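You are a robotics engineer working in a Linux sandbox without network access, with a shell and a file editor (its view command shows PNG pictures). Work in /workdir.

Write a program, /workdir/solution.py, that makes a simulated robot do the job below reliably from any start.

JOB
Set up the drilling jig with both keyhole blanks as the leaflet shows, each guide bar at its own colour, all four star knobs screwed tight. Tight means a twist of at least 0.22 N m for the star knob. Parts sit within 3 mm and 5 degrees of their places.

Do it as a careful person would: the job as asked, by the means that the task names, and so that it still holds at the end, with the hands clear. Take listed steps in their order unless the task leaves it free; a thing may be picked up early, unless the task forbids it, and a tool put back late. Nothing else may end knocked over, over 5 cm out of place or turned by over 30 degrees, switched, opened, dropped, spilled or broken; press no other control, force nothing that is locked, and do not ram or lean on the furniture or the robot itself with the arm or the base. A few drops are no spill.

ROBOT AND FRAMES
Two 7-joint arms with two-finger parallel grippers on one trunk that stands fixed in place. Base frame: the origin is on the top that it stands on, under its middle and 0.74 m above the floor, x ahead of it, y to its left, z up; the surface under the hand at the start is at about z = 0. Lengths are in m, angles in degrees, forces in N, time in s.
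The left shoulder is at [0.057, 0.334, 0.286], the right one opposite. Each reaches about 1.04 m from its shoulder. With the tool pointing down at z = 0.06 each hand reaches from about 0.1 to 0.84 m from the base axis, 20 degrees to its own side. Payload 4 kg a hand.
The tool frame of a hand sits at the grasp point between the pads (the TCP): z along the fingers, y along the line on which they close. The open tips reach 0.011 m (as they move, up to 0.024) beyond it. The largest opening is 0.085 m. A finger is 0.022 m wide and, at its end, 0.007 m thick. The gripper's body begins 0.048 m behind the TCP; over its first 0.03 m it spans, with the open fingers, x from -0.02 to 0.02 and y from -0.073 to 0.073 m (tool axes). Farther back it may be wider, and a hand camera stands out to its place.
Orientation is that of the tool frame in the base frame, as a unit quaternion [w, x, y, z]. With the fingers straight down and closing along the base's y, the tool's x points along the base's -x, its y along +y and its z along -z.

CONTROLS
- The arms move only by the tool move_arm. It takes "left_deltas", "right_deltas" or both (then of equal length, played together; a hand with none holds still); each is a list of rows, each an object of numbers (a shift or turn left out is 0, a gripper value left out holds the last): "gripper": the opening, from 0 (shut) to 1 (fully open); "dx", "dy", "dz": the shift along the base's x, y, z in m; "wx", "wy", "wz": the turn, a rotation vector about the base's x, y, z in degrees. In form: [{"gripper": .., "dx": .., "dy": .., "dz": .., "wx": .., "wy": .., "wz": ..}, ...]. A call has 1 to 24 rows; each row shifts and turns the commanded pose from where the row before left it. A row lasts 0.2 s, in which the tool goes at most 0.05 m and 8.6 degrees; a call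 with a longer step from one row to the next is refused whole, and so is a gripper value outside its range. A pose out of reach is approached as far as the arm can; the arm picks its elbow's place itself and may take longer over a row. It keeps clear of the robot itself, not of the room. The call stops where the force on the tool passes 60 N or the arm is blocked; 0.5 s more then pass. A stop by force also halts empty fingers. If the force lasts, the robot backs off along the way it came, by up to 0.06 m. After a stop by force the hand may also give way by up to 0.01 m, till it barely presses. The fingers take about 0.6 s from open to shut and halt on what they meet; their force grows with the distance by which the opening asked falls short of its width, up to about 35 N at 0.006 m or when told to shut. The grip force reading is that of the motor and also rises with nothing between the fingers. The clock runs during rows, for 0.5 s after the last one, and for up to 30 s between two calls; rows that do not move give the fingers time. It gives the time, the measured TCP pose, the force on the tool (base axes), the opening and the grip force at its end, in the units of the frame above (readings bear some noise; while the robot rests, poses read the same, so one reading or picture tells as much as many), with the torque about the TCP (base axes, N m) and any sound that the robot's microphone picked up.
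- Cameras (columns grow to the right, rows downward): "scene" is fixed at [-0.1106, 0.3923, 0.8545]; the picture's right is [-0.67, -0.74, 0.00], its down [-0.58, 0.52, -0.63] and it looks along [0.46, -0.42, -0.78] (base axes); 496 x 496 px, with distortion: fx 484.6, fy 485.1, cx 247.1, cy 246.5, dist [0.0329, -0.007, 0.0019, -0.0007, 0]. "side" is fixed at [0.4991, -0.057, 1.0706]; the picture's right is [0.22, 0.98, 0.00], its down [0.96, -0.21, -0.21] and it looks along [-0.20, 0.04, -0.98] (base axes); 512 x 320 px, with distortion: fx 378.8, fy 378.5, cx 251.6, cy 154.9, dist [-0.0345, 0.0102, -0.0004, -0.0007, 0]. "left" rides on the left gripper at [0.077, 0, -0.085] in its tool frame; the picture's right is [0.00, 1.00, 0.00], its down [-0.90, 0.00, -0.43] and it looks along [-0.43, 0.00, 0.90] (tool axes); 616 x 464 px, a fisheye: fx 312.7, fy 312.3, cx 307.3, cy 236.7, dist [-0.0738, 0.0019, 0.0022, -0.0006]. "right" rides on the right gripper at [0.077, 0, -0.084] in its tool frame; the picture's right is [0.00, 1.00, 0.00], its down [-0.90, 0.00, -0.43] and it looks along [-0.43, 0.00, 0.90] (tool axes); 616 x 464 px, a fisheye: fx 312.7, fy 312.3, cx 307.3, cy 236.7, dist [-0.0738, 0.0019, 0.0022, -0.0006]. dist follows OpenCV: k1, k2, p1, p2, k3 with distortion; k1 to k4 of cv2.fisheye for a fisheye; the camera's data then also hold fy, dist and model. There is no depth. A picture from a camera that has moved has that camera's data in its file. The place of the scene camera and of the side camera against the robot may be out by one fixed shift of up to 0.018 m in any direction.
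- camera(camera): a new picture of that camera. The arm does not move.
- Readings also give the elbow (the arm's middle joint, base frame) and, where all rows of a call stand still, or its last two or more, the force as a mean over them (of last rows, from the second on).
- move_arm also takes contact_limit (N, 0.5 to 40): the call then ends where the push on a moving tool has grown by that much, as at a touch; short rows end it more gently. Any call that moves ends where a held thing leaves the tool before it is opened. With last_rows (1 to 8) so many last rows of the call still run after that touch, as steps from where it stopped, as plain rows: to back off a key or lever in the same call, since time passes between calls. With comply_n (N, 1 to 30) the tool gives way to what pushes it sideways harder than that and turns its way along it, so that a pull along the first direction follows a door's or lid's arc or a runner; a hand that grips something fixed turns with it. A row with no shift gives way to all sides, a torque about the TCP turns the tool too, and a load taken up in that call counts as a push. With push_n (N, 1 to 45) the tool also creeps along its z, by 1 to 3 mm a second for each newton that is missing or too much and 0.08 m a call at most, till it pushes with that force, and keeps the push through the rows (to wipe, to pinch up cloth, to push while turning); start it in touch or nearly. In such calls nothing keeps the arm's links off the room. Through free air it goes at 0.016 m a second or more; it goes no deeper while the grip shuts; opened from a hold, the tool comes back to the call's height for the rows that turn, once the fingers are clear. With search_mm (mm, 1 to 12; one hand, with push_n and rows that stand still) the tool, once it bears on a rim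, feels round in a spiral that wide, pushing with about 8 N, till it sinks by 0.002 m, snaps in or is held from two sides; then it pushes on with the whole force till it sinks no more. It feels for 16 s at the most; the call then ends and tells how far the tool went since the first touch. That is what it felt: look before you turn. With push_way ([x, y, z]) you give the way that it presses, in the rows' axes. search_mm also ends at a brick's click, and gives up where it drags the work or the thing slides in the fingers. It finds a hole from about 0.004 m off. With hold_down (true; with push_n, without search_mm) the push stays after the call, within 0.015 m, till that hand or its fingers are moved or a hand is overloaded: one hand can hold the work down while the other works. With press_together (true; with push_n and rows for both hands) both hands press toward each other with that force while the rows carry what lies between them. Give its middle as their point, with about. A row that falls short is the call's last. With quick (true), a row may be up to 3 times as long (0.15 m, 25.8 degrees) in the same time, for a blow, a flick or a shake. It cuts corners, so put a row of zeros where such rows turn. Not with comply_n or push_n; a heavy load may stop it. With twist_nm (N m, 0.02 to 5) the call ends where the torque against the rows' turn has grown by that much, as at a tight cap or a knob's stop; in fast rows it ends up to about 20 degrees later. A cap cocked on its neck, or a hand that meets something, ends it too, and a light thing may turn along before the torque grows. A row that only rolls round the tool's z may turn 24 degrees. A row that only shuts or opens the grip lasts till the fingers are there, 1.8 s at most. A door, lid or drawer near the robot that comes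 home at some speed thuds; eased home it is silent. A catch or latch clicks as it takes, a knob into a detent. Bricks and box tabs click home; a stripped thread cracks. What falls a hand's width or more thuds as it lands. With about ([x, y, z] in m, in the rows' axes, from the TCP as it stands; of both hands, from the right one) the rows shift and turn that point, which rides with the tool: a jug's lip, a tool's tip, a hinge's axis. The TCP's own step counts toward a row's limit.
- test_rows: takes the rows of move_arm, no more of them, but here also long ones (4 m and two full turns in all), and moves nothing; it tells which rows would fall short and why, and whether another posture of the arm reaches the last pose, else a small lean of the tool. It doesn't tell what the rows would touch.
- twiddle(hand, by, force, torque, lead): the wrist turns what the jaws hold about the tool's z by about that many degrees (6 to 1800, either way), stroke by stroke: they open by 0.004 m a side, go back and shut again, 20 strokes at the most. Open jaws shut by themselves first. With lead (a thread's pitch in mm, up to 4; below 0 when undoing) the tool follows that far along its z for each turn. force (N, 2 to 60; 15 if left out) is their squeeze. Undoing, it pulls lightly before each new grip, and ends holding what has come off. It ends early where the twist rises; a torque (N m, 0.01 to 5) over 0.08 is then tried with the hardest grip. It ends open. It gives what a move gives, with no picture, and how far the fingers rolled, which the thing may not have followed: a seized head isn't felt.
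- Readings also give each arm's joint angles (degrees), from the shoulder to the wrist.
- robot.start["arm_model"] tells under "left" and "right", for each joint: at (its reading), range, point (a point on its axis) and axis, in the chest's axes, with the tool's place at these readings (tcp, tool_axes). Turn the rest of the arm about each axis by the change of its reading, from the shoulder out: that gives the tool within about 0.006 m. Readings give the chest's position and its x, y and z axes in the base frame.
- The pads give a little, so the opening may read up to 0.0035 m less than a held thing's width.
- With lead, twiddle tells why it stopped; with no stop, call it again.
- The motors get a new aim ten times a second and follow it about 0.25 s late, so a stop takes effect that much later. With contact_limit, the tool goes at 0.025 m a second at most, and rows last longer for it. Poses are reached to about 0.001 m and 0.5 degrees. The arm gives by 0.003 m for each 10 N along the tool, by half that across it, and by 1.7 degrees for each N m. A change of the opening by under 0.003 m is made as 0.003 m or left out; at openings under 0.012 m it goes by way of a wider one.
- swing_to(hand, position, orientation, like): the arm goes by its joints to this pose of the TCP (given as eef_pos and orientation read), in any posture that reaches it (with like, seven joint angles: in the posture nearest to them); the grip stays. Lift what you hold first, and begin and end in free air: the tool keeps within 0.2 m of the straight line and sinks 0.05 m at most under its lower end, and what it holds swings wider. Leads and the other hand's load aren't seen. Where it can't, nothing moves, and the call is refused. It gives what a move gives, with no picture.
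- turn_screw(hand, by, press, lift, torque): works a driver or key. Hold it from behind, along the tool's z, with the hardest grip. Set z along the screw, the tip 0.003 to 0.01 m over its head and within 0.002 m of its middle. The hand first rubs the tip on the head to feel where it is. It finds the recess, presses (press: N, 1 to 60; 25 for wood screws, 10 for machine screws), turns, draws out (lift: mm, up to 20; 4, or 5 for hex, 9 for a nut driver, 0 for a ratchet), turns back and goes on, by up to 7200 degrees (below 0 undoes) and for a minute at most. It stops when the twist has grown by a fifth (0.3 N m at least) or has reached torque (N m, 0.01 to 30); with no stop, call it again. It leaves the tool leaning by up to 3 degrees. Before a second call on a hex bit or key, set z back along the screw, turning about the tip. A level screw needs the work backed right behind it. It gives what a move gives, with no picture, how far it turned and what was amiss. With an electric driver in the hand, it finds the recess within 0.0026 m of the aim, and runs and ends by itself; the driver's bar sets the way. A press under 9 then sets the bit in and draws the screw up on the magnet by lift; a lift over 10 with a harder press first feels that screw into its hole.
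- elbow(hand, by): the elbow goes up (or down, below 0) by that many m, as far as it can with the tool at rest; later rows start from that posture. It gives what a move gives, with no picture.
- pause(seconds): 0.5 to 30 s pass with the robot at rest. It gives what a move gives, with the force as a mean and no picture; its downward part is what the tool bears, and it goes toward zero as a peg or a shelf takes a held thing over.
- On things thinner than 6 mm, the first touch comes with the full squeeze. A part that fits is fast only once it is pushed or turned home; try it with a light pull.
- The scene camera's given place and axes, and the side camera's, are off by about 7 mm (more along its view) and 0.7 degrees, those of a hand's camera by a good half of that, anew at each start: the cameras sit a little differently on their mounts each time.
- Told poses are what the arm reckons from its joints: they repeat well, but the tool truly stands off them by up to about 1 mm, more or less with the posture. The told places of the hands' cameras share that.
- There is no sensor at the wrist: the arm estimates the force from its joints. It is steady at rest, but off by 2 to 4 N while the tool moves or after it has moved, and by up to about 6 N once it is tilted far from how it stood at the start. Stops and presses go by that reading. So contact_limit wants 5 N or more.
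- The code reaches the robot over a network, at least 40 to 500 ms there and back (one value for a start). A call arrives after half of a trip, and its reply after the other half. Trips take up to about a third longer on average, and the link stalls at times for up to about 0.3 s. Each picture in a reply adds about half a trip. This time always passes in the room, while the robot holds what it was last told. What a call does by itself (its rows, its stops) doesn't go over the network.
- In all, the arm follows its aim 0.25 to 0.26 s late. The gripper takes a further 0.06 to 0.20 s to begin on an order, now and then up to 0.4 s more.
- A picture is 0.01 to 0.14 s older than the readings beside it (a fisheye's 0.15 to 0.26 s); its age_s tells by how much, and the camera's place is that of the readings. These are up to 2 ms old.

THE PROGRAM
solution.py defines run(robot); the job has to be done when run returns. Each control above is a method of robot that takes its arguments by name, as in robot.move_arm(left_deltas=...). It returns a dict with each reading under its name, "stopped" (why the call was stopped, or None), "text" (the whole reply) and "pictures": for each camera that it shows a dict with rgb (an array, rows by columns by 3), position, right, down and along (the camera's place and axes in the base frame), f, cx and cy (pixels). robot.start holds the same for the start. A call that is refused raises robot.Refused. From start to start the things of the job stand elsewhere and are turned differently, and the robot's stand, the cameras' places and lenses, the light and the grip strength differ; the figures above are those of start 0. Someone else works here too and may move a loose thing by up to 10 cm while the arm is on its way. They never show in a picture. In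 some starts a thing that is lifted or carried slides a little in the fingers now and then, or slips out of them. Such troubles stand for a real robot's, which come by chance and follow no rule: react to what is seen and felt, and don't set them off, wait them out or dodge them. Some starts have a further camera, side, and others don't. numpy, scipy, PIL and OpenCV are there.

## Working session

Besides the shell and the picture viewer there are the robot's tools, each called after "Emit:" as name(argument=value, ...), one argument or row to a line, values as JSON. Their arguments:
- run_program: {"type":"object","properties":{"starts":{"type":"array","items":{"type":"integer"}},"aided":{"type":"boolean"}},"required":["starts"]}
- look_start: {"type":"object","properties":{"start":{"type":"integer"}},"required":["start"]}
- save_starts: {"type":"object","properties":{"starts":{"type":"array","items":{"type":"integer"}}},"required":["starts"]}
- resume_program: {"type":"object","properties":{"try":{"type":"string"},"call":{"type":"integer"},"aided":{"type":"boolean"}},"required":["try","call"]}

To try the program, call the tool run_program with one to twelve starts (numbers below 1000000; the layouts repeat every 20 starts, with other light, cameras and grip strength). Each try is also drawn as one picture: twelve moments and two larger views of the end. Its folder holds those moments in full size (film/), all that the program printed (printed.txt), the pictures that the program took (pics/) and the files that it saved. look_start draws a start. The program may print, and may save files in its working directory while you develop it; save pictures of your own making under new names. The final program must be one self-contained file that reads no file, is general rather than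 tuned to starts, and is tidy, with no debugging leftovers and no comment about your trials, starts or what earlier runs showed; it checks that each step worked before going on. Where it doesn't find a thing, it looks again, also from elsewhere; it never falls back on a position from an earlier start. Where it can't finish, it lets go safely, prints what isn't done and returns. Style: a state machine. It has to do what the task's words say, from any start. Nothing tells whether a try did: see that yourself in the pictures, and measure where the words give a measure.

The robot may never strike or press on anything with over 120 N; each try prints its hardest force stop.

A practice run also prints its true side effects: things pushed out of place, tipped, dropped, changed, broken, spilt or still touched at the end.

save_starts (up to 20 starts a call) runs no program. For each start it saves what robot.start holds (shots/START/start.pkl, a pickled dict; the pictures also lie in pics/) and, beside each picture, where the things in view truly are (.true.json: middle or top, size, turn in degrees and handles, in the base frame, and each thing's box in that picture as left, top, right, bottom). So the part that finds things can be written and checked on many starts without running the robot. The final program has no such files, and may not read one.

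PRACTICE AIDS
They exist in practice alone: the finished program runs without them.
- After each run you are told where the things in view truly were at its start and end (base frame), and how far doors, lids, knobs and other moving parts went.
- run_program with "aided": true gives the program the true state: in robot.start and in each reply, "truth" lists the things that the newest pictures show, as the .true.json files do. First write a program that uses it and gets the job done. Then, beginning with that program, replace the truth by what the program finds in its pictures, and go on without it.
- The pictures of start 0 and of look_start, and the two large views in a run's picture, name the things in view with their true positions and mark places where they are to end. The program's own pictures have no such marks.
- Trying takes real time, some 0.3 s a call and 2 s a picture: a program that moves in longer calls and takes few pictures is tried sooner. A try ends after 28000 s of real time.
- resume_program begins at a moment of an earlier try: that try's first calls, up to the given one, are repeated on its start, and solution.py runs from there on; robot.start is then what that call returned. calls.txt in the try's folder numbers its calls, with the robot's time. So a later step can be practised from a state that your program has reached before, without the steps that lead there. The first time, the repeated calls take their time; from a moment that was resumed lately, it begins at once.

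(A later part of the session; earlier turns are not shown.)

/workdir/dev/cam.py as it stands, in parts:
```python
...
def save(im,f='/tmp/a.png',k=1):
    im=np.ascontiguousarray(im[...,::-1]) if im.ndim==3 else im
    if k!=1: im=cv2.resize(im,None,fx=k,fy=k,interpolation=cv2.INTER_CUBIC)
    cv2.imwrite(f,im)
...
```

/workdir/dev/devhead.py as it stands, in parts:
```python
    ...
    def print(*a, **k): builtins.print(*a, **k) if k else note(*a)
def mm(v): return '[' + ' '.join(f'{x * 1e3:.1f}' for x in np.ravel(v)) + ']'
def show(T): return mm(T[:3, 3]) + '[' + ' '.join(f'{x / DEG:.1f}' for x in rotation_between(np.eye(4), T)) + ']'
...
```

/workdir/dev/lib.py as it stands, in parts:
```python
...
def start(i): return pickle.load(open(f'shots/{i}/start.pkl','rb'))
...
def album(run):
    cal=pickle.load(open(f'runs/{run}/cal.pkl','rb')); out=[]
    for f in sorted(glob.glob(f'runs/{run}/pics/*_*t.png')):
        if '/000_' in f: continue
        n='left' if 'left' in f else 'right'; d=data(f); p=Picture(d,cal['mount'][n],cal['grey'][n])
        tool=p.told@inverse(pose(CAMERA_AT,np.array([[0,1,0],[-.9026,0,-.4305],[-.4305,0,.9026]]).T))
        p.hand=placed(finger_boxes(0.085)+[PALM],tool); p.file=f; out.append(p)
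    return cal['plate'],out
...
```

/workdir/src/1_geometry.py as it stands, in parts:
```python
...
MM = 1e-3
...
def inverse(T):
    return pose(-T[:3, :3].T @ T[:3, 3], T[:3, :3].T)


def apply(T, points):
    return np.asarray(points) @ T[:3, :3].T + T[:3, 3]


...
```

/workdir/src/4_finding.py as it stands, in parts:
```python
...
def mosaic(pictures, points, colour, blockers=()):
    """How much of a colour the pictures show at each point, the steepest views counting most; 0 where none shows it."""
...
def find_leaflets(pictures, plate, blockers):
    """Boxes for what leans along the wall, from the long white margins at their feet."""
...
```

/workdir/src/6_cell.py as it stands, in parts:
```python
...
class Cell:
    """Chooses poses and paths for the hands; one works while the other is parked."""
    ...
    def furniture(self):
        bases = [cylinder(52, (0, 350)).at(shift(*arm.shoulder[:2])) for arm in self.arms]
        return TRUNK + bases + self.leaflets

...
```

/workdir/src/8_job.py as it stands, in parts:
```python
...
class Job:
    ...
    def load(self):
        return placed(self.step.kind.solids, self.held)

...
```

```bash
cd /workdir && cat runs/018_start9/notes.txt | head -150; ls runs/018_start9 | head -50
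```

```text
left camera: [0.9 2.9 -4.8] plate [315.8 -8.8 -0.2][0.1 -0.1 -0.2] 0.18 3
right camera: [0.7 2.9 -1.7] plate [313.8 -9.2 -0.1][0.0 -0.1 -0.1] 0.13 3
== 0 locating pin call 66
   pin block [480.0 75.9 0.1][-0.0 -0.0 -0.0] 0.93 edge 1.00 86
   plan right cost 0.1 grip [-0.0 0.0 52.1][0.0 -0.0 0.0]
   again [0.5 -0.1 0.4][0.0 0.0 -0.2] 1.00 50
   gripped 8.0 off [-0.3 -0.2 0.8][-0.1 -0.1 -0.1]
   at seat [-0.3 0.0 0.1] 0.96 188; held [-0.0 0.0 0.0][0.0 -0.0 0.0] 0.00 6 open 8.0 call 82
   down [-0.0 -0.0 -0.0] [0.3 -0.0 -0.1] F [ 0.5 -0.9  5.1]
   felt -0.0 True
== 1 locating pin call 89
   pin block [479.7 75.7 0.1][-0.0 -0.0 -0.1] 0.95 edge 0.98 86
   pin block [482.3 -69.5 0.1][0.0 -0.0 173.4] 0.59 edge 0.20 69
   plan right cost 0.0 grip [-0.0 0.0 52.1][0.0 -0.0 0.0]
   again [-0.1 -0.1 0.5][-0.0 0.0 -0.1] 0.96 47
   gripped 8.0 off [-0.2 -0.7 -0.1][-0.1 0.0 0.4]
   at seat [-0.0 -0.3 0.1] 0.95 154; held [0.0 -0.0 0.0][-0.0 -0.0 0.0] 0.00 7 open 8.0 call 107
   down [-0.1 0.0 0.0] [0.2 0.4 -0.1] F [-1.4  0.9  5.6]
   felt -0.1 True
== 2 locating pin call 114
   pin block [479.7 75.7 0.0][0.0 -0.0 -0.0] 0.96 edge 0.99 86
   pin block [482.7 -69.7 0.1][0.0 -0.0 173.3] 0.60 edge 0.22 69
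   plan right cost 0.1 grip [-0.0 0.0 52.1][0.0 -0.0 0.0]
   again [0.1 0.0 0.3][0.0 0.0 -0.1] 0.98 53
   gripped 8.0 off [-0.2 -0.3 0.8][0.0 0.1 0.1]
   at seat [-0.0 -0.2 0.2] 0.95 132; held [0.0 -0.0 0.0][0.0 -0.0 0.0] 0.00 6 open 8.0 call 132
   down [-0.2 -0.1 -0.3] [0.2 0.2 0.8] F [ 0.3  1.4 -0.1]
   felt -0.1 True
== 3 locating pin call 139
   pin block [480.0 75.8 -0.1][0.0 -0.0 -0.2] 0.96 edge 0.99 86
   pin block [478.2 -91.5 0.0][-0.0 -0.0 -0.1] 0.59 edge 0.33 69
   plan right cost 0.0 grip [-0.0 0.0 52.1][0.0 -0.0 0.0]
   again [0.5 -0.0 0.4][-0.0 0.0 -0.1] 1.00 37
   gripped 8.0 off [-0.5 -0.5 0.3][-0.2 -0.1 -0.2]
   at seat [-0.2 -0.5 -0.0] 1.00 309; held [0.0 -0.0 0.0][0.0 -0.0 -0.0] 0.00 6 open 8.0 call 157
   down [0.2 -0.1 -0.0] [0.2 -0.3 0.1] F [-0.7 -0.8  0.1]
   felt -0.1 True
== 4 locating pin call 164
   pin block [479.9 75.7 -0.4][0.0 -0.0 -0.1] 0.97 edge 1.00 86
   pin block [485.1 -91.0 0.1][-0.0 -0.0 -0.2] 0.60 edge 0.32 69
   plan right cost 0.0 grip [-0.0 0.0 52.1][0.0 -0.0 0.0]
   again [0.5 -0.1 0.4][0.0 0.0 0.1] 0.97 40
   gripped 8.0 off [-0.3 -0.4 0.3][-0.0 0.1 -0.3]
   at seat [-0.0 -0.5 -0.2] 0.98 265; held [0.0 0.0 0.0][0.0 0.0 -0.0] 0.00 6 open 8.0 call 182
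   down [0.1 0.0 0.2] [0.7 -0.2 -0.7] F [-0.5  0.5  4.3]
   felt -0.1 True
== 5 locating pin call 189
   pin block [479.9 75.8 -0.3][-0.0 -0.0 -0.2] 0.98 edge 1.00 86
   pin block [485.0 -91.0 0.0][-0.0 0.0 -0.2] 0.60 edge 0.33 69
   plan right cost 0.1 grip [-0.0 0.0 52.1][0.0 -0.0 0.0]
   again [0.6 0.0 0.4][0.0 0.0 0.1] 1.00 30
   gripped 8.0 off [0.4 -0.2 -0.4][0.0 -0.0 0.0]
   at seat [-0.2 -0.4 0.0] 0.98 264; held [0.0 -0.0 -0.0][0.0 0.0 -0.0] 0.00 6 open 8.0 call 207
   down [-0.1 0.1 -0.1] [-0.0 0.6 -0.5] F [ 0.6 -0.1  0.7]
   felt -0.0 True
== 6 backing strip call 214
   backing strip [111.1 -198.6 -0.3][-0.0 -0.0 103.1] 0.90 edge 1.00 156
   plan left cost 4.0 grip [-0.0 -22.0 25.3][0.0 -0.0 90.0]
   again [-0.4 -1.9 -0.4][-0.1 -0.0 -0.2] 0.93 156
   gripped 30.0 off [0.3 -0.1 -0.3][0.2 0.1 -0.0]
   at seat [-0.8 -0.3 -0.2] 0.98 168; held [-1.4 0.5 1.0][-0.1 -0.4 0.0] 0.65 74 open 30.0 call 239
   down [0.5 -0.1 -0.0] [-0.0 -1.0 -0.2] F [ 0.9 -3.2  4.8]
   check [-0.2 -0.5 -0.8][-0.0 0.0 -0.1] 1.00 103
== 7 backing strip call 245
   backing strip [261.6 -267.4 -0.3][0.0 0.0 170.3] 0.85 edge 1.00 156
   plan left cost 2.6 grip [-0.0 22.0 25.3][-0.0 -0.0 -90.0]
   again [-0.1 -0.1 0.2][-0.1 0.0 -0.0] 0.99 156
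   gripped 30.0 off [0.2 0.1 0.3][0.1 -0.1 0.0]
   at seat [-0.5 -0.7 -0.1] 0.98 159; held [0.5 -0.4 1.3][0.1 -0.4 -0.3] 0.68 82 open 30.0 call 263
   down [-0.9 -0.1 0.3] [0.2 -0.1 27.9] F [ 1.5 -0.6  0.7]
   searched [1.8 -0.4 0.2] [-1.2 -0.2 -1.9] F [ 0.7 -1.4  0.4]
   down [1.8 -0.4 0.3] [-1.1 -0.5 -2.0] F [ 0.3 -1.6  0.5]
   check [-1.2 0.9 -0.6][0.0 -0.0 -0.1] 0.95 103
== 8 keyhole blank call 271
   keyhole blank [299.7 183.7 16.9][0.0 -0.0 -0.3] 0.88 edge 0.98 167
   keyhole blank [300.3 307.2 18.0][0.0 -0.1 179.7] 0.64 edge 0.97 91
   plan left cost 0.5 grip [-4.2 -25.9 26.8][-0.0 -0.0 -5.0]
   again [1.0 -0.1 0.1][-0.0 -0.1 -0.1] 0.92 128
   gripped 36.0 off [0.3 -0.3 -0.4][-0.1 0.0 0.0]
   at seat [-0.7 -0.2 0.0] 0.99 176; held [0.8 1.6 0.1][-0.4 0.1 0.1] 0.87 69 open 36.0 call 289
   down [0.3 -0.2 0.1] [0.1 -0.4 -1.0] F [ 0.8 -0.4  4.2]
   check [0.2 -0.3 -0.7][-0.0 -0.1 0.1] 0.89 126
== 9 keyhole blank call 295
   keyhole blank [299.3 307.4 16.8][0.0 -0.0 179.7] 0.87 edge 0.98 167
   plan left cost 2.6 grip [-5.8 -25.7 28.4][-0.4 -10.0 -5.0]
   again [-1.0 -0.1 0.2][-0.0 -0.0 -0.0] 0.93 133
   gripped 36.0 off [-0.1 0.2 -0.2][-0.1 -0.1 -0.0]
   at seat [-0.6 -0.4 0.3] 0.99 182; held [-1.8 1.6 0.2][-0.2 -0.6 0.3] 0.95 76 open 36.0 call 315
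   down [0.4 -0.2 0.0] [0.6 -0.5 -1.0] F [ 2.8 -1.1  4.8]
   check [0.8 -0.7 -0.6][-0.0 -0.1 -0.2] 0.93 131
== 10 red guide bar call 321
   red guide bar [386.0 -272.9 -1.2][0.0 -0.0 0.2] 0.85 edge 1.00 202
   plan left cost 2.9 grip [-0.0 22.0 44.7][0.0 -0.0 90.0]
   again [0.0 -0.7 0.6][0.1 -0.0 -0.1] 0.94 202
   gripped 24.0 off [-0.0 0.1 0.2][-0.2 0.0 -0.1]
   at seat [-1.0 0.1 -0.1] 0.99 138; held [0.1 -0.4 0.1][0.0 -0.5 0.1] 0.76 143 open 24.0 call 338
   down [0.4 -0.2 -0.2] [0.2 -0.1 1.8] F [0.4 0.3 2.2]
   check [-0.2 -0.4 0.0][0.0 0.0 -0.2] 0.69 152
== 11 blue guide bar call 344
   blue guide bar [335.5 -336.7 -0.8][0.0 0.0 2.5] 0.85 edge 0.93 202
   blue guide bar [332.8 -274.7 0.6][-0.0 -0.0 2.8] 0.55 edge 0.33 202
   plan left cost 3.5 grip [-0.0 22.0 44.7][0.0 -0.0 90.0]
   again [0.1 -0.3 0.7][-0.0 -0.0 0.0] 0.94 202
   gripped 24.0 off [0.3 -0.2 -0.1][-0.1 -0.2 -0.2]
   at seat [-0.6 -0.2 -0.1] 0.99 130; held [0.4 -0.7 0.2][0.1 -0.4 0.2] 0.77 146 open 24.0 call 361
   down [0.3 -0.0 0.1] [-0.4 -0.5 -0.5] F [ 0.7 -1.3  0.5]
   check [-0.4 -0.1 -0.4][0.0 -0.0 0.1] 0.78 151
== 12 drill bush call 367
   drill bush at [432.1 -67.9] 0.89 top 0.98 side 0.68
   plan left cost 4.8 grip [4.0 0.0 35.1][0.0 -0.0 0.0]
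   again [-1.2 -0.2 -0.0][-0.0 -0.0 -0.0] 1.00 14
   gripped 15.9 off [-0.5 0.1 0.2][0.2 0.1 0.2]
   at seat [-1.2 -0.3 -0.3] 0.94 81; held [0.7 0.0 0.2][-0.0 0.0 0.0] 0.75 8 open 15.9 call 385
   down [-0.1 0.0 -0.0] [-0.5 -0.0 13.2] F [ 1.9 -1.7 -0.5]
   searched [0.1 -0.1 -0.1] [0.9 0.1 6.0] F [ 0.3 -2.   2.5]
   down [0.1 -0.1 -0.1] [0.9 0.2 5.9] F [ 0.2 -2.1  2.1]
   felt -0.5 True
== 13 drill bush call 396
   drill bush at [201.2 -29.9] 0.85 top 0.98 side 0.65
   plan left cost 2.6 grip [-0.0 0.0 35.1][0.0 -0.0 0.0]
   again [-0.7 -0.6 -0.0][0.0 -0.0 -0.0] 1.00 14
   gripped 0.0 off [0.3 -0.7 0.7][-0.1 -0.1 -0.1]
PICK: the fingers didn't close on the drill bush
   recover call 408 at [201.9 -28.9 34.5][-0.2 -0.4 -179.9] open 0.0
   drill bush at [182.0 13.3] 0.82 top 0.98 side 0.64
   plan left cost 2.3 grip [-0.0 0.0 35.1][0.0 -0.0 0.0]
   again [-0.9 -0.7 -0.0][0.0 -0.0 -0.0] 1.00 14
   gripped 15.9 off [-0.7 0.6 0.5][-0.1 0.2 -0.0]
   at seat [-0.1 -0.2 -0.1] 0.99 124; held [-0.7 0.5 -0.0][-0.1 -0.1 0.0] 0.50 10 open 15.9 call 434
   down [-0.4 -0.0 0.3] [0.2 0.2 -0.0] F [-2.1  1.7  7. ]
   felt -0.0 True
== 14 drill bush call 441
   drill bush at [428.3 -382.6] 0.85 top 0.98 side 0.66
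   plan right cost 3.8 grip [-0.0 0.0 35.1][0.0 -0.0 0.0]
   again [-0.6 1.2 -0.0][-0.0 -0.0 -0.0] 1.00 14
   gripped 15.9 off [-0.1 -0.1 0.4][0.0 -0.1 -0.0]
   at seat [-0.2 -0.3 0.1] 0.99 129; held [0.1 0.0 0.1][-0.0 -0.0 0.0] 1.00 8 open 15.6 call 464
   down [0.0 -0.1 -0.2] [0.4 -0.2 0.3] F [ 0.6 -0.3  1. ]
   felt -0.1 True
== 15 drill bush call 471
   drill bush at [405.4 -583.7] 0.66 top 0.59 side 0.61
   drill bush at [405.4 -518.7] 0.64 top 0.57 side 0.63
   drill bush at [128.0 -80.7] 0.72 top 0.58 side 0.76
   plan left cost 4.1 grip [-19.6 -0.0 28.7][-108.3 -0.0 143.8]
   again [0.0 -1.0 -1.8][-3.2 0.0 0.0] 0.72 3991
   gripped 15.6 off [0.3 0.2 0.2][0.0 0.0 -0.1]
   at seat [0.2 -2.6 1.0] 0.95 79; held [-0.1 -0.1 -0.0][0.0 0.0 0.0] 0.88 8 open 15.6 call 541
   down [-0.4 0.1 0.0] [0.5 0.1 10.0] F [-1.2  1.3  0. ]
   searched [0.9 -2.1 -1.2] [-1.8 -1.3 -0.2] F [-0.4  0.5  0.7]
   down [0.9 -2.3 -1.0] [-1.8 -1.3 -0.3] F [-1.   1.   6.5]
cal.pkl
calls.txt
ck00.pkl
ck01.pkl
ck02.pkl
ck03.pkl
ck04.pkl
ck05.pkl
ck06.pkl
ck07.pkl
ck08.pkl
ck09.pkl
ck10.pkl
ck11.pkl
ck12.pkl
ck13.pkl
ck14.pkl
ck15.pkl
ck16.pkl
ck17.pkl
ck18.pkl
ck19.pkl
ck20.pkl
film
film.png
log.txt
notes.txt
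pics
printed.txt
solution.py
```

View /workdir/runs/018_start9/film.png

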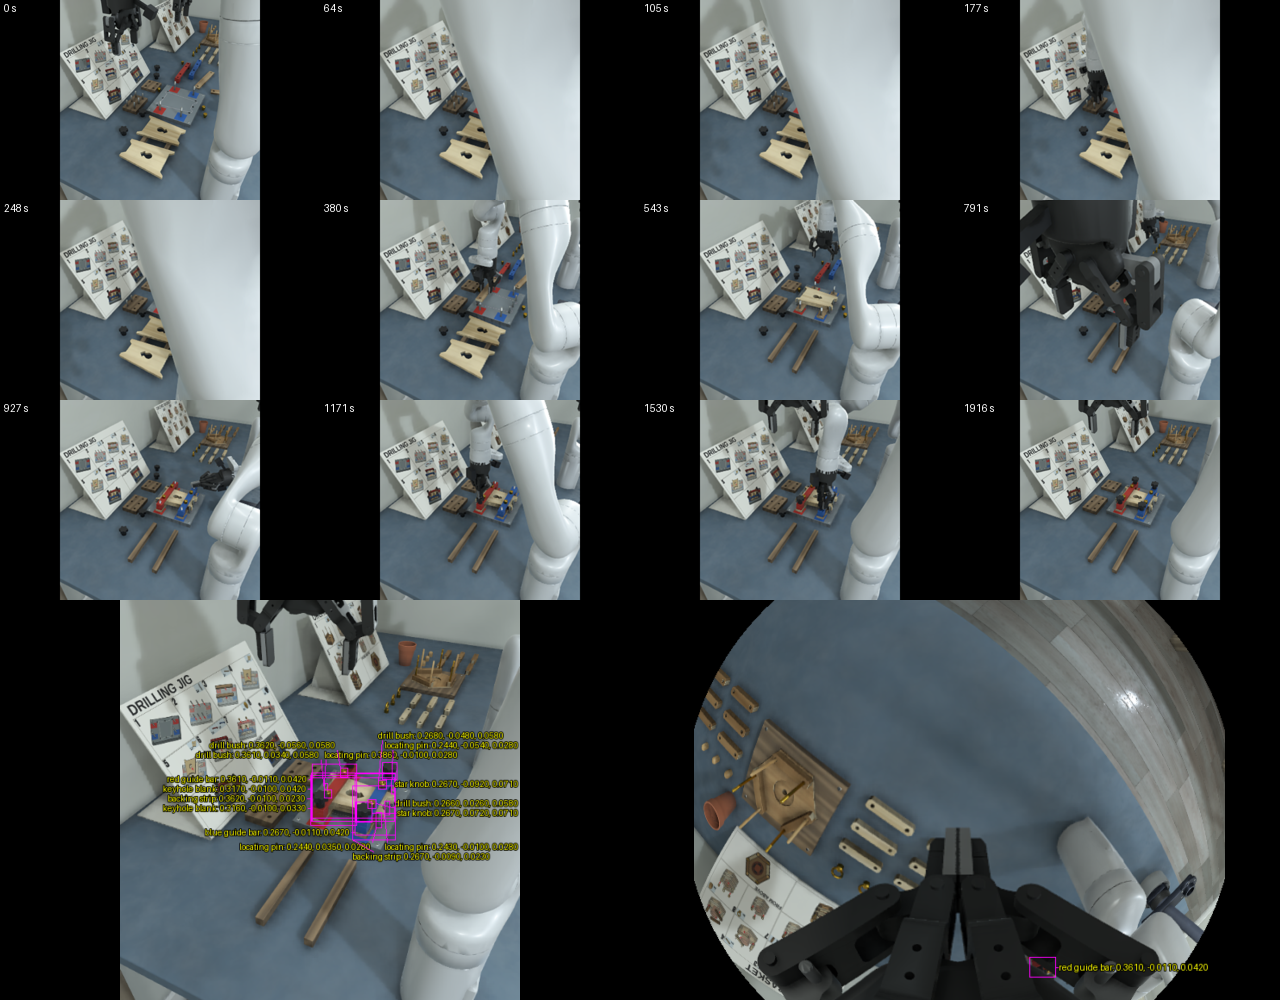

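```bash
cd /workdir && cat runs/016_start6/notes.txt | head -40; cat runs/016_start6/printed.txt | head -40; dev/lg 016_start6 1 90 200 | cut -c1-200 | head -90
```

```text
left camera: [2.9 -2.2 -7.2] plate [215.5 124.3 -0.2][-0.0 -0.1 -45.2] 0.15 3
right camera: [1.6 -1.0 -0.6] plate [215.0 124.8 -0.0][-0.0 -0.1 -45.2] 0.18 3
looking from elsewhere: no clear path
looking from elsewhere: no clear path
looking from elsewhere: no clear path
looking from elsewhere: no clear path
survey: no hand can look there
looking from elsewhere: no clear path
looking from elsewhere: no clear path
looking from elsewhere: no clear path
survey: no hand can look there
looking from elsewhere: no clear path
looking from elsewhere: no clear path
looking from elsewhere: no clear path
survey: no hand can look there
looking from elsewhere: the right arm can't move aside
looking from elsewhere: the right arm can't move aside
looking from elsewhere: the right arm can't move aside
survey: no hand can look there
looking from elsewhere: the right arm can't move aside
looking from elsewhere: the right arm can't move aside
looking from elsewhere: the right arm can't move aside
survey: no hand can look there
== 0 locating pin call 46
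looking from elsewhere: no clear path
looking from elsewhere: no clear path
looking from elsewhere: no clear path
FIND: no hand can look there
   recover call 46 at [-229.1 -69.5 281.1][17.0 3.1 -160.3] open 85.1
looking from elsewhere: no clear path
looking from elsewhere: no clear path
looking from elsewhere: no clear path
FIND: no hand can look there
   recover call 46 at [-229.1 -69.5 281.1][17.0 3.1 -160.3] open 85.1
looking from elsewhere: no clear path
looking from elsewhere: no clear path
looking from elsewhere: no clear path
FIND: no hand can look there
   recover call 46 at [-229.1 -69.5 281.1][17.0 3.1 -160.3] open 85.1
looking from elsewhere: no clear path
1 t=9.1 swing_to hand: right position: [0.3 -0.33 0.43]  -> [299.1 -330.2 429.6] F [0.9 0.2 -0.4] open 0.0851 
2 t=9.9 right: 1rows dx=0.7 -> [300.6 -330.2 430.9] F [1.4 -0.6 -0.5] open 0.0851 
3 t=12.9 swing_to hand: left position: [0.216 0.116 0.19]  -> [215.5 116.5 190.1] F [0.1 -1.2 -1.5] open 0.0851 
4 t=13.7 left: 1rows dx=0.5 dy=-0.5 g=1.0 -> [216.5 115.1 189.8] F [0.6 0.0 0.3] open 0.0851 
5 t=14.6 swing_to hand: left position: [0.216 0.116 0.19]  -> [216.2 115.3 189.9] F [0.7 -0.4 0.1] open 0.0851 
7 camera left
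8 t=23.3 swing_to hand: left position: [0.216 0.116 0.19]  -> [216.0 115.9 189.5] F [1.1 0.7 0.1] open 0.0851 
10 camera left
11 t=32.0 swing_to hand: left position: [0.216 0.116 0.19]  -> [216.0 115.8 189.7] F [0.2 0.1 0.7] open 0.0851 
13 camera left
14 t=37.0 swing_to hand: left position: [0.34 0.3 0.224]  -> [339.7 300.5 223.6] F [-0.1 -1.0 -0.6] open 0.0851 
15 t=40.1 swing_to hand: left position: [0.278 0.525 0.261]  -> [277.9 525.9 260.6] F [0.9 -1.7 -1.0] open 0.0851 
16 t=44.2 swing_to hand: left position: [0.06 0.63 0.3]  -> [60.1 629.7 300.3] F [2.6 0.3 -1.1] open 0.0851 
17 t=45.0 left: 1rows -> [59.4 629.6 299.4] F [0.9 -0.7 -0.9] open 0.0851 
18 t=47.4 swing_to hand: right position: [0.36 -0.115 0.37]  -> [359.7 -114.6 369.8] F [1.8 -1.4 -0.5] open 0.0851 
19 t=49.9 swing_to hand: right position: [0.216 0.124 0.271]  -> [215.2 124.4 270.4] F [0.9 -1.0 -0.9] open 0.0851 
20 t=51.3 right: 4rows dz=-80.4 g=1.0 -> [215.5 124.4 189.8] F [2.4 -2.3 -0.9] open 0.0851 
21 t=52.1 swing_to hand: right position: [0.216 0.124 0.19]  -> [215.5 124.2 190.1] F [2.5 -2.3 -1.1] open 0.0851 
23 camera right
24 t=60.8 swing_to hand: right position: [0.216 0.124 0.19]  -> [215.7 124.2 189.7] F [1.0 -0.9 -1.9] open 0.0851 
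26 camera right
27 t=69.5 swing_to hand: right position: [0.216 0.124 0.19]  -> [215.8 124.2 189.9] F [1.1 -0.7 -1.1] open 0.0851 
29 camera right
30 t=73.0 right: 4rows dz=82.5 -> [215.7 123.8 272.6] F [1.7 -1.0 0.4] open 0.0851 
31 t=75.9 swing_to hand: right position: [0.015 -0.2 0.281]  -> [15.8 -200.3 280.9] F [1.3 -1.1 -0.5] open 0.0851 
32 t=77.1 right: 3rows dx=-34.1 dy=-46.3 g=1.0 -> [-18.0 -246.9 280.9] F [0.9 -1.7 -1.7] open 0.0851 
34 camera right
35 t=81.6 swing_to hand: right position: [0.191 -0.034 0.281]  -> [191.9 -34.9 280.7] F [2.0 -1.0 -0.3] open 0.0851 
36 t=82.4 right: 1rows dx=-0.6 dy=0.5 g=1.0 -> [190.5 -33.8 280.7] F [2.3 -0.2 0.8] open 0.0851 
38 camera right
39 t=88.4 right: 4rows dx=-22.0 dy=-77.5 -> [168.8 -112.1 280.8] F [-0.1 -0.6 1.0] open 0.0851 
40 t=89.2 right: 1rows -> [169.3 -111.0 280.6] F [0.4 -0.5 1.4] open 0.0851 
41 t=91.3 swing_to hand: right position: [0.027 -0.099 0.294]  -> [26.3 -99.2 294.5] F [1.5 -0.7 -1.9] open 0.0851 
42 t=94.2 swing_to hand: right position: [-0.09 -0.167 0.307]  -> [-90.5 -167.0 307.6] F [2.2 -0.9 -0.9] open 0.0851 
43 t=96.1 swing_to hand: right position: [-0.264 -0.092 0.281]  -> [-263.7 -91.6 280.3] F [2.9 -1.4 -1.4] open 0.0851 
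44 t=97.0 right: 2rows dx=34.6 dy=22.4 dz=0.5 g=1.0 -> [-229.0 -69.4 281.3] F [-0.2 -2.6 -2.4] open 0.0851 
46 camera right
47 t=130.3 swing_to hand: right position: [-0.05 -0.19 0.288]  -> [-49.9 -190.3 287.9] F [0.8 -1.0 -2.4] open 0.0851 
48 t=132.2 swing_to hand: right position: [0.01 -0.11 0.287]  -> [10.1 -109.4 287.2] F [2.0 -1.4 -1.1] open 0.0851 
49 t=134.1 swing_to hand: right position: [0.126 -0.063 0.281]  -> [127.0 -62.9 280.8] F [0.0 -0.8 -1.2] open 0.0851 
50 t=134.8 right: 1rows dx=-1.0 g=1.0 -> [125.5 -62.8 280.8] F [0.4 -1.5 -1.2] open 0.0851 
52 camera right
53 t=140.7 right: 2rows dx=-10.4 dy=-45.2 -> [114.2 -108.4 281.1] F [0.0 -0.2 -2.2] open 0.0851 
54 t=141.5 right: 1rows dx=0.5 -> [114.5 -108.0 280.9] F [-0.1 0.2 -2.2] open 0.0851 
55 t=144.4 swing_to hand: right position: [-0.069 -0.247 0.248]  -> [-68.9 -247.3 247.9] F [-0.1 -1.7 -1.2] open 0.0851 
56 t=146.5 swing_to hand: right position: [-0.199 -0.03 0.281]  -> [-199.4 -29.6 281.2] F [-0.2 -1.3 -1.8] open 0.0851 
57 t=147.3 right: 1rows g=1.0 -> [-199.4 -29.6 281.1] F [-0.3 -1.2 -2.1] open 0.0851 
59 camera rightcat: runs/016_start6/notes.txt: No such file or directory
```

View /workdir/runs/016_start6/film.png

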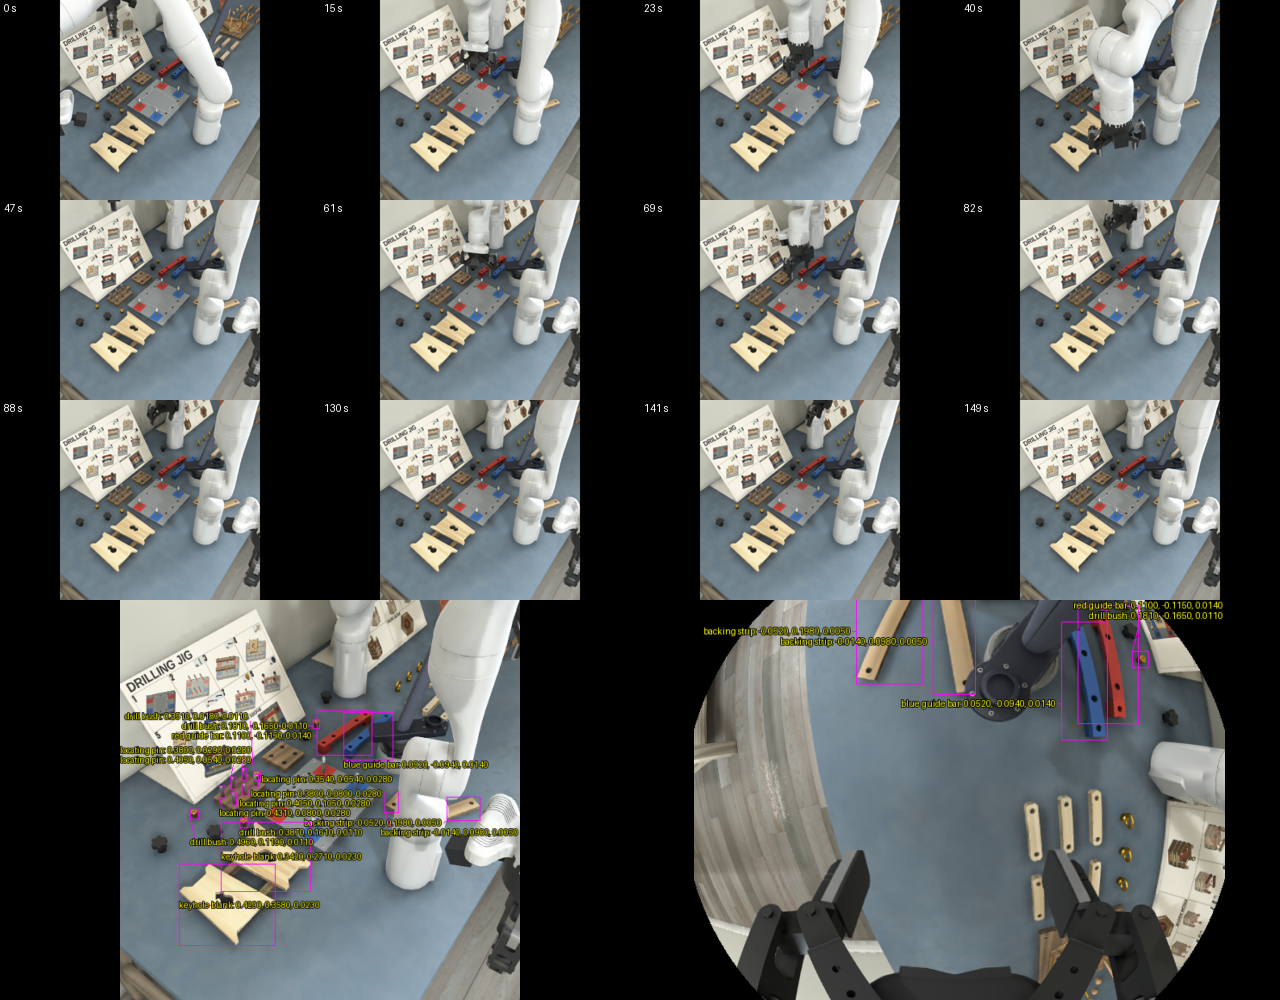

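```bash
cd /workdir && cat dev/t13.py; cat truth.py; python3 - <<'E'
import sys;sys.path.insert(0,'dev')
from lib import *
for f in sorted(glob.glob('runs/01[68]*/cal.pkl')):
    d=pickle.load(open(f,'rb')); print(f[5:-8],show(d['plate']),[(mm((inverse(d['plate'])@T)[:3,3]),mm(h[1])) for T,h in d['leaflets']])
E
python3 -c "
import json,glob
d=json.load(open(glob.glob('/workdir/shots/6/pics/*side*.true.json')[0] if glob.glob('/workdir/shots/6/pics/*side*.true.json') else glob.glob('/workdir/shots/6/pics/*.true.json')[0])); print(json.dumps(d)[:900])"
```

```text
import sys;sys.path.insert(0,'dev')
from lib import *
class R:
    def __init__(s,i): s.start=start(i)
r='009_start3'
pl,al=album(r); c=Cell(R(3)); c.plate=pl; c.leaflets=find_leaflets(al[:14],pl,c.furniture())
for a in c.arms: a.calibrated=True
c.arm=c.arms[0]
for s in LEAFLET_STEPS[:12]: c.jig=c.jig+placed(s.kind.solids,s.seat)
scr=c.furniture()+placed(c.jig,c.plate)
print([ (i,np.round(p.eye,2)) for i,p in enumerate(al[:14])])
for kind,seat in ((BUSH,LEAFLET_STEPS[12].seat),(BUSH,LEAFLET_STEPS[15].seat)):
  for xy in ((0.439,0.111),(0.14,0.05),(0.25,-0.1)):
    for yaw in range(0,360,60):
        T=planar(*xy,yaw*DEG)@RESTS[kind][LYING]
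        sg=Sighting(T,None,[]); t=time.time()
        p=seating_plan(c,kind,sg,pl@seat); t1=time.time()
        o=f'{kind.name} {xy} {yaw} '
        if p: o+=f'direct {p.arm.name} {p.cost:.1f} pick z {(p.source@p.grip.tool)[:3,2]} put z {(p.goal@p.grip.tool)[:3,2]} g {p.grip.cost:.1f}'
        print(o,f'{t1-t:.1f}',flush=True)
import json,glob,pickle
def things(i):
    seen={}
    for f in glob.glob(f'shots/{i}/pics/000_*.true.json'):
        for t in json.load(open(f))['things']:
            seen[(t['name'],tuple(t['centre']))]=t
    return sorted(seen.values(),key=lambda t:(t['name'],t['centre']))
if __name__=='__main__':
  for i in range(20):
    T=things(i)
    s=pickle.load(open(f'shots/{i}/start.pkl','rb'))
    o=f"{i} L{s['left_eef_pos']} R{s['right_eef_pos']} ch{s['chest position']}\n   "
    pins=[t for t in T if t['name']=='locating pin']
    o+=f"pins{len(pins)} {pins[0]['centre'][:2]} {pins[0]['yaw']} "
    for t in T:
        if t['name']!='locating pin':
            n=t['name'].split()
            o+=f"{n[0][:3] if 'bar' in n else n[-1][:3]}({t['centre'][0]*1000:.0f},{t['centre'][1]*1000:.0f}"+(f",{t['yaw']:.0f}" if 'bush' not in n else '')+(f" T{t['tilt']}" if t['tilt'] else '')+") "
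    print(o)
  print({(t['name'],tuple(t['size']),tuple(t['foot_top_z'])) for i in range(20) for t in things(i)})
016_start0 [313.3 -10.7 0.0][0.0 0.0 0.2] [('[356.8 -749.5 110.1]', '[253.5]'), ('[372.8 -8.5 110.1]', '[217.5]'), ('[386.8 743.0 110.1]', '[258.0]')]
016_start1 [263.4 40.0 0.0][0.0 0.0 -0.3] [('[334.8 873.0 110.1]', '[128.0]'), ('[362.8 -749.5 110.1]', '[253.5]'), ('[386.8 -19.0 110.1]', '[216.0]')]
016_start14 [313.6 89.4 0.0][0.0 0.0 0.0] [('[334.8 921.0 110.1]', '[80.0]'), ('[358.8 -749.5 110.1]', '[253.5]'), ('[366.8 -9.0 110.1]', '[149.0]')]
016_start18 [313.6 -110.4 0.0][0.0 0.0 -0.2] [('[362.8 -703.5 110.1]', '[207.5]'), ('[378.8 -14.5 110.1]', '[214.5]'), ('[386.8 743.0 110.1]', '[258.0]')]
016_start2 [313.7 89.8 0.0][0.0 0.0 -0.2] [('[334.8 862.5 110.1]', '[138.5]'), ('[362.8 -580.0 110.1]', '[84.0]'), ('[374.8 2.0 110.1]', '[216.0]')]
016_start3 [314.4 89.5 0.0][0.0 0.0 -0.2] [('[334.8 858.0 110.1]', '[143.0]'), ('[360.8 -749.5 110.1]', '[253.5]'), ('[384.8 15.5 110.1]', '[217.5]')]
016_start4 [263.2 -9.8 0.0][0.0 0.0 -0.1] [('[334.8 769.5 110.1]', '[231.5]'), ('[360.8 -716.5 110.1]', '[223.5]'), ('[374.8 2.0 110.1]', '[216.0]')]
016_start5 [314.2 90.3 0.0][0.0 0.0 -0.0] [('[334.8 847.5 110.1]', '[153.5]'), ('[360.8 -749.5 110.1]', '[253.5]'), ('[374.8 2.0 110.1]', '[216.0]')]
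016_start6 [215.0 124.8 0.0][0.0 0.0 -45.2] [('[364.8 -725.0 110.1]', '[218.0]'), ('[378.8 -37.0 110.1]', '[219.0]')]
016_start7 [313.2 -109.7 0.0][0.0 0.0 0.3] [('[358.8 -714.0 110.1]', '[215.0]'), ('[374.8 -175.0 110.1]', '[42.0]'), ('[386.8 743.0 110.1]', '[258.0]')]
016_start8 [312.5 390.4 0.0][0.0 0.0 0.5] [('[334.8 786.0 110.1]', '[215.0]'), ('[356.8 -749.5 110.1]', '[253.5]'), ('[372.8 -2.0 110.1]', '[203.0]')]
016_start9 [313.5 -9.2 0.0][0.0 0.0 -0.1] [('[360.8 -749.5 110.1]', '[253.5]'), ('[374.8 46.5 110.1]', '[177.5]'), ('[386.8 743.0 110.1]', '[258.0]')]
018_start3 [314.3 89.5 0.0][0.0 0.0 -0.2] [('[334.8 858.0 110.1]', '[143.0]'), ('[360.8 -749.5 110.1]', '[253.5]'), ('[384.8 14.0 110.1]', '[216.0]')]
018_start9 [313.8 -9.2 0.0][0.0 0.0 -0.1] [('[360.8 -749.5 110.1]', '[253.5]'), ('[374.8 40.5 110.1]', '[183.5]'), ('[386.8 743.0 110.1]', '[258.0]')]
{"time_s": 0.0, "things": [{"name": "locating pin", "centre": [0.405, 0.105, 0.028], "size": [0.008, 0.008, 0.046], "yaw": -135.0, "tilt": 0, "foot_top_z": [0.005, 0.051]}, {"name": "locating pin", "centre": [0.38, 0.08, 0.028], "size": [0.008, 0.008, 0.046], "yaw": -135.0, "tilt": 0, "foot_top_z": [0.005, 0.051]}, {"name": "locating pin", "centre": [0.354, 0.054, 0.028], "size": [0.008, 0.008, 0.046], "yaw": -135.0, "tilt": 0, "foot_top_z": [0.005, 0.051]}, {"name": "locating pin", "centre": [0.431, 0.08, 0.028], "size": [0.008, 0.008, 0.046], "yaw": -135.0, "tilt": 0, "foot_top_z": [0.005, 0.051]}, {"name": "locating pin", "centre": [0.405, 0.054, 0.028], "size": [0.008, 0.008, 0.046], "yaw": -135.0, "tilt": 0, "foot_top_z": [0.005, 0.051]}, {"name": "locating pin", "centre": [0.38, 0.029, 0.028], "size": [0.008, 0.008, 0.046], "yaw": -135.0, "tilt": 0, "foot_top_z": [0.005, 0.051]}, {
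```

```bash
cd /workdir && cat > dev/t18.py <<'E'
import sys;sys.path.insert(0,'dev')
from lib import *
class R:
    def __init__(s,i): s.start=start(i)
ims=[]
for r in sys.argv[1:]:
    i=int(r.split('start')[1])%20
    pl,al=album(r); c=Cell(R(i)); n=14
    xs, ys = np.arange(150, 330, 2.0), np.arange(-1000, 1000, 3.0)
    points = apply(pl, np.stack(np.meshgrid(xs, ys, [0], indexing="ij"), axis=-1)[:, :, 0] * MM)
    paper=mosaic(al[:n],points,'paper',c.furniture()); mat=mosaic(al[:n],points,'mat',c.furniture())
    im=np.dstack([paper,paper,np.maximum(paper,mat)])*255
    im=cv2.resize(im.astype(np.uint8)[::-1,::-1],None,fx=2,fy=1.4); cv2.putText(im,r,(5,20),0,0.6,(255,0,0),2)
    ims.append(im); print(r,[(mm((inverse(pl)@b.T)[:3,3]),mm(b.half[1])) for b in find_leaflets(al[:n],pl,c.furniture())])
save(np.vstack(ims))
E
python3 dev/t18.py 016_start7 016_start14 016_start9 016_start2 016_start6 016_start0 016_start8
```

```text
016_start7 [('[358.8 -714.0 110.1]', '[215.0]'), ('[374.8 -175.0 110.1]', '[42.0]'), ('[386.8 743.0 110.1]', '[258.0]')]
016_start14 [('[334.8 921.0 110.1]', '[80.0]'), ('[358.8 -749.5 110.1]', '[253.5]'), ('[366.8 -9.0 110.1]', '[149.0]')]
016_start9 [('[360.8 -749.5 110.1]', '[253.5]'), ('[374.8 46.5 110.1]', '[177.5]'), ('[386.8 743.0 110.1]', '[258.0]')]
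016_start2 [('[334.8 862.5 110.1]', '[138.5]'), ('[362.8 -580.0 110.1]', '[84.0]'), ('[374.8 2.0 110.1]', '[216.0]')]
016_start6 [('[364.8 -725.0 110.1]', '[218.0]'), ('[378.8 -32.5 110.1]', '[223.5]')]
016_start0 [('[356.8 -749.5 110.1]', '[253.5]'), ('[372.8 -8.5 110.1]', '[217.5]'), ('[388.8 743.0 110.1]', '[258.0]')]
016_start8 [('[334.8 787.5 110.1]', '[213.5]'), ('[356.8 -749.5 110.1]', '[253.5]'), ('[372.8 -2.0 110.1]', '[203.0]')]
```

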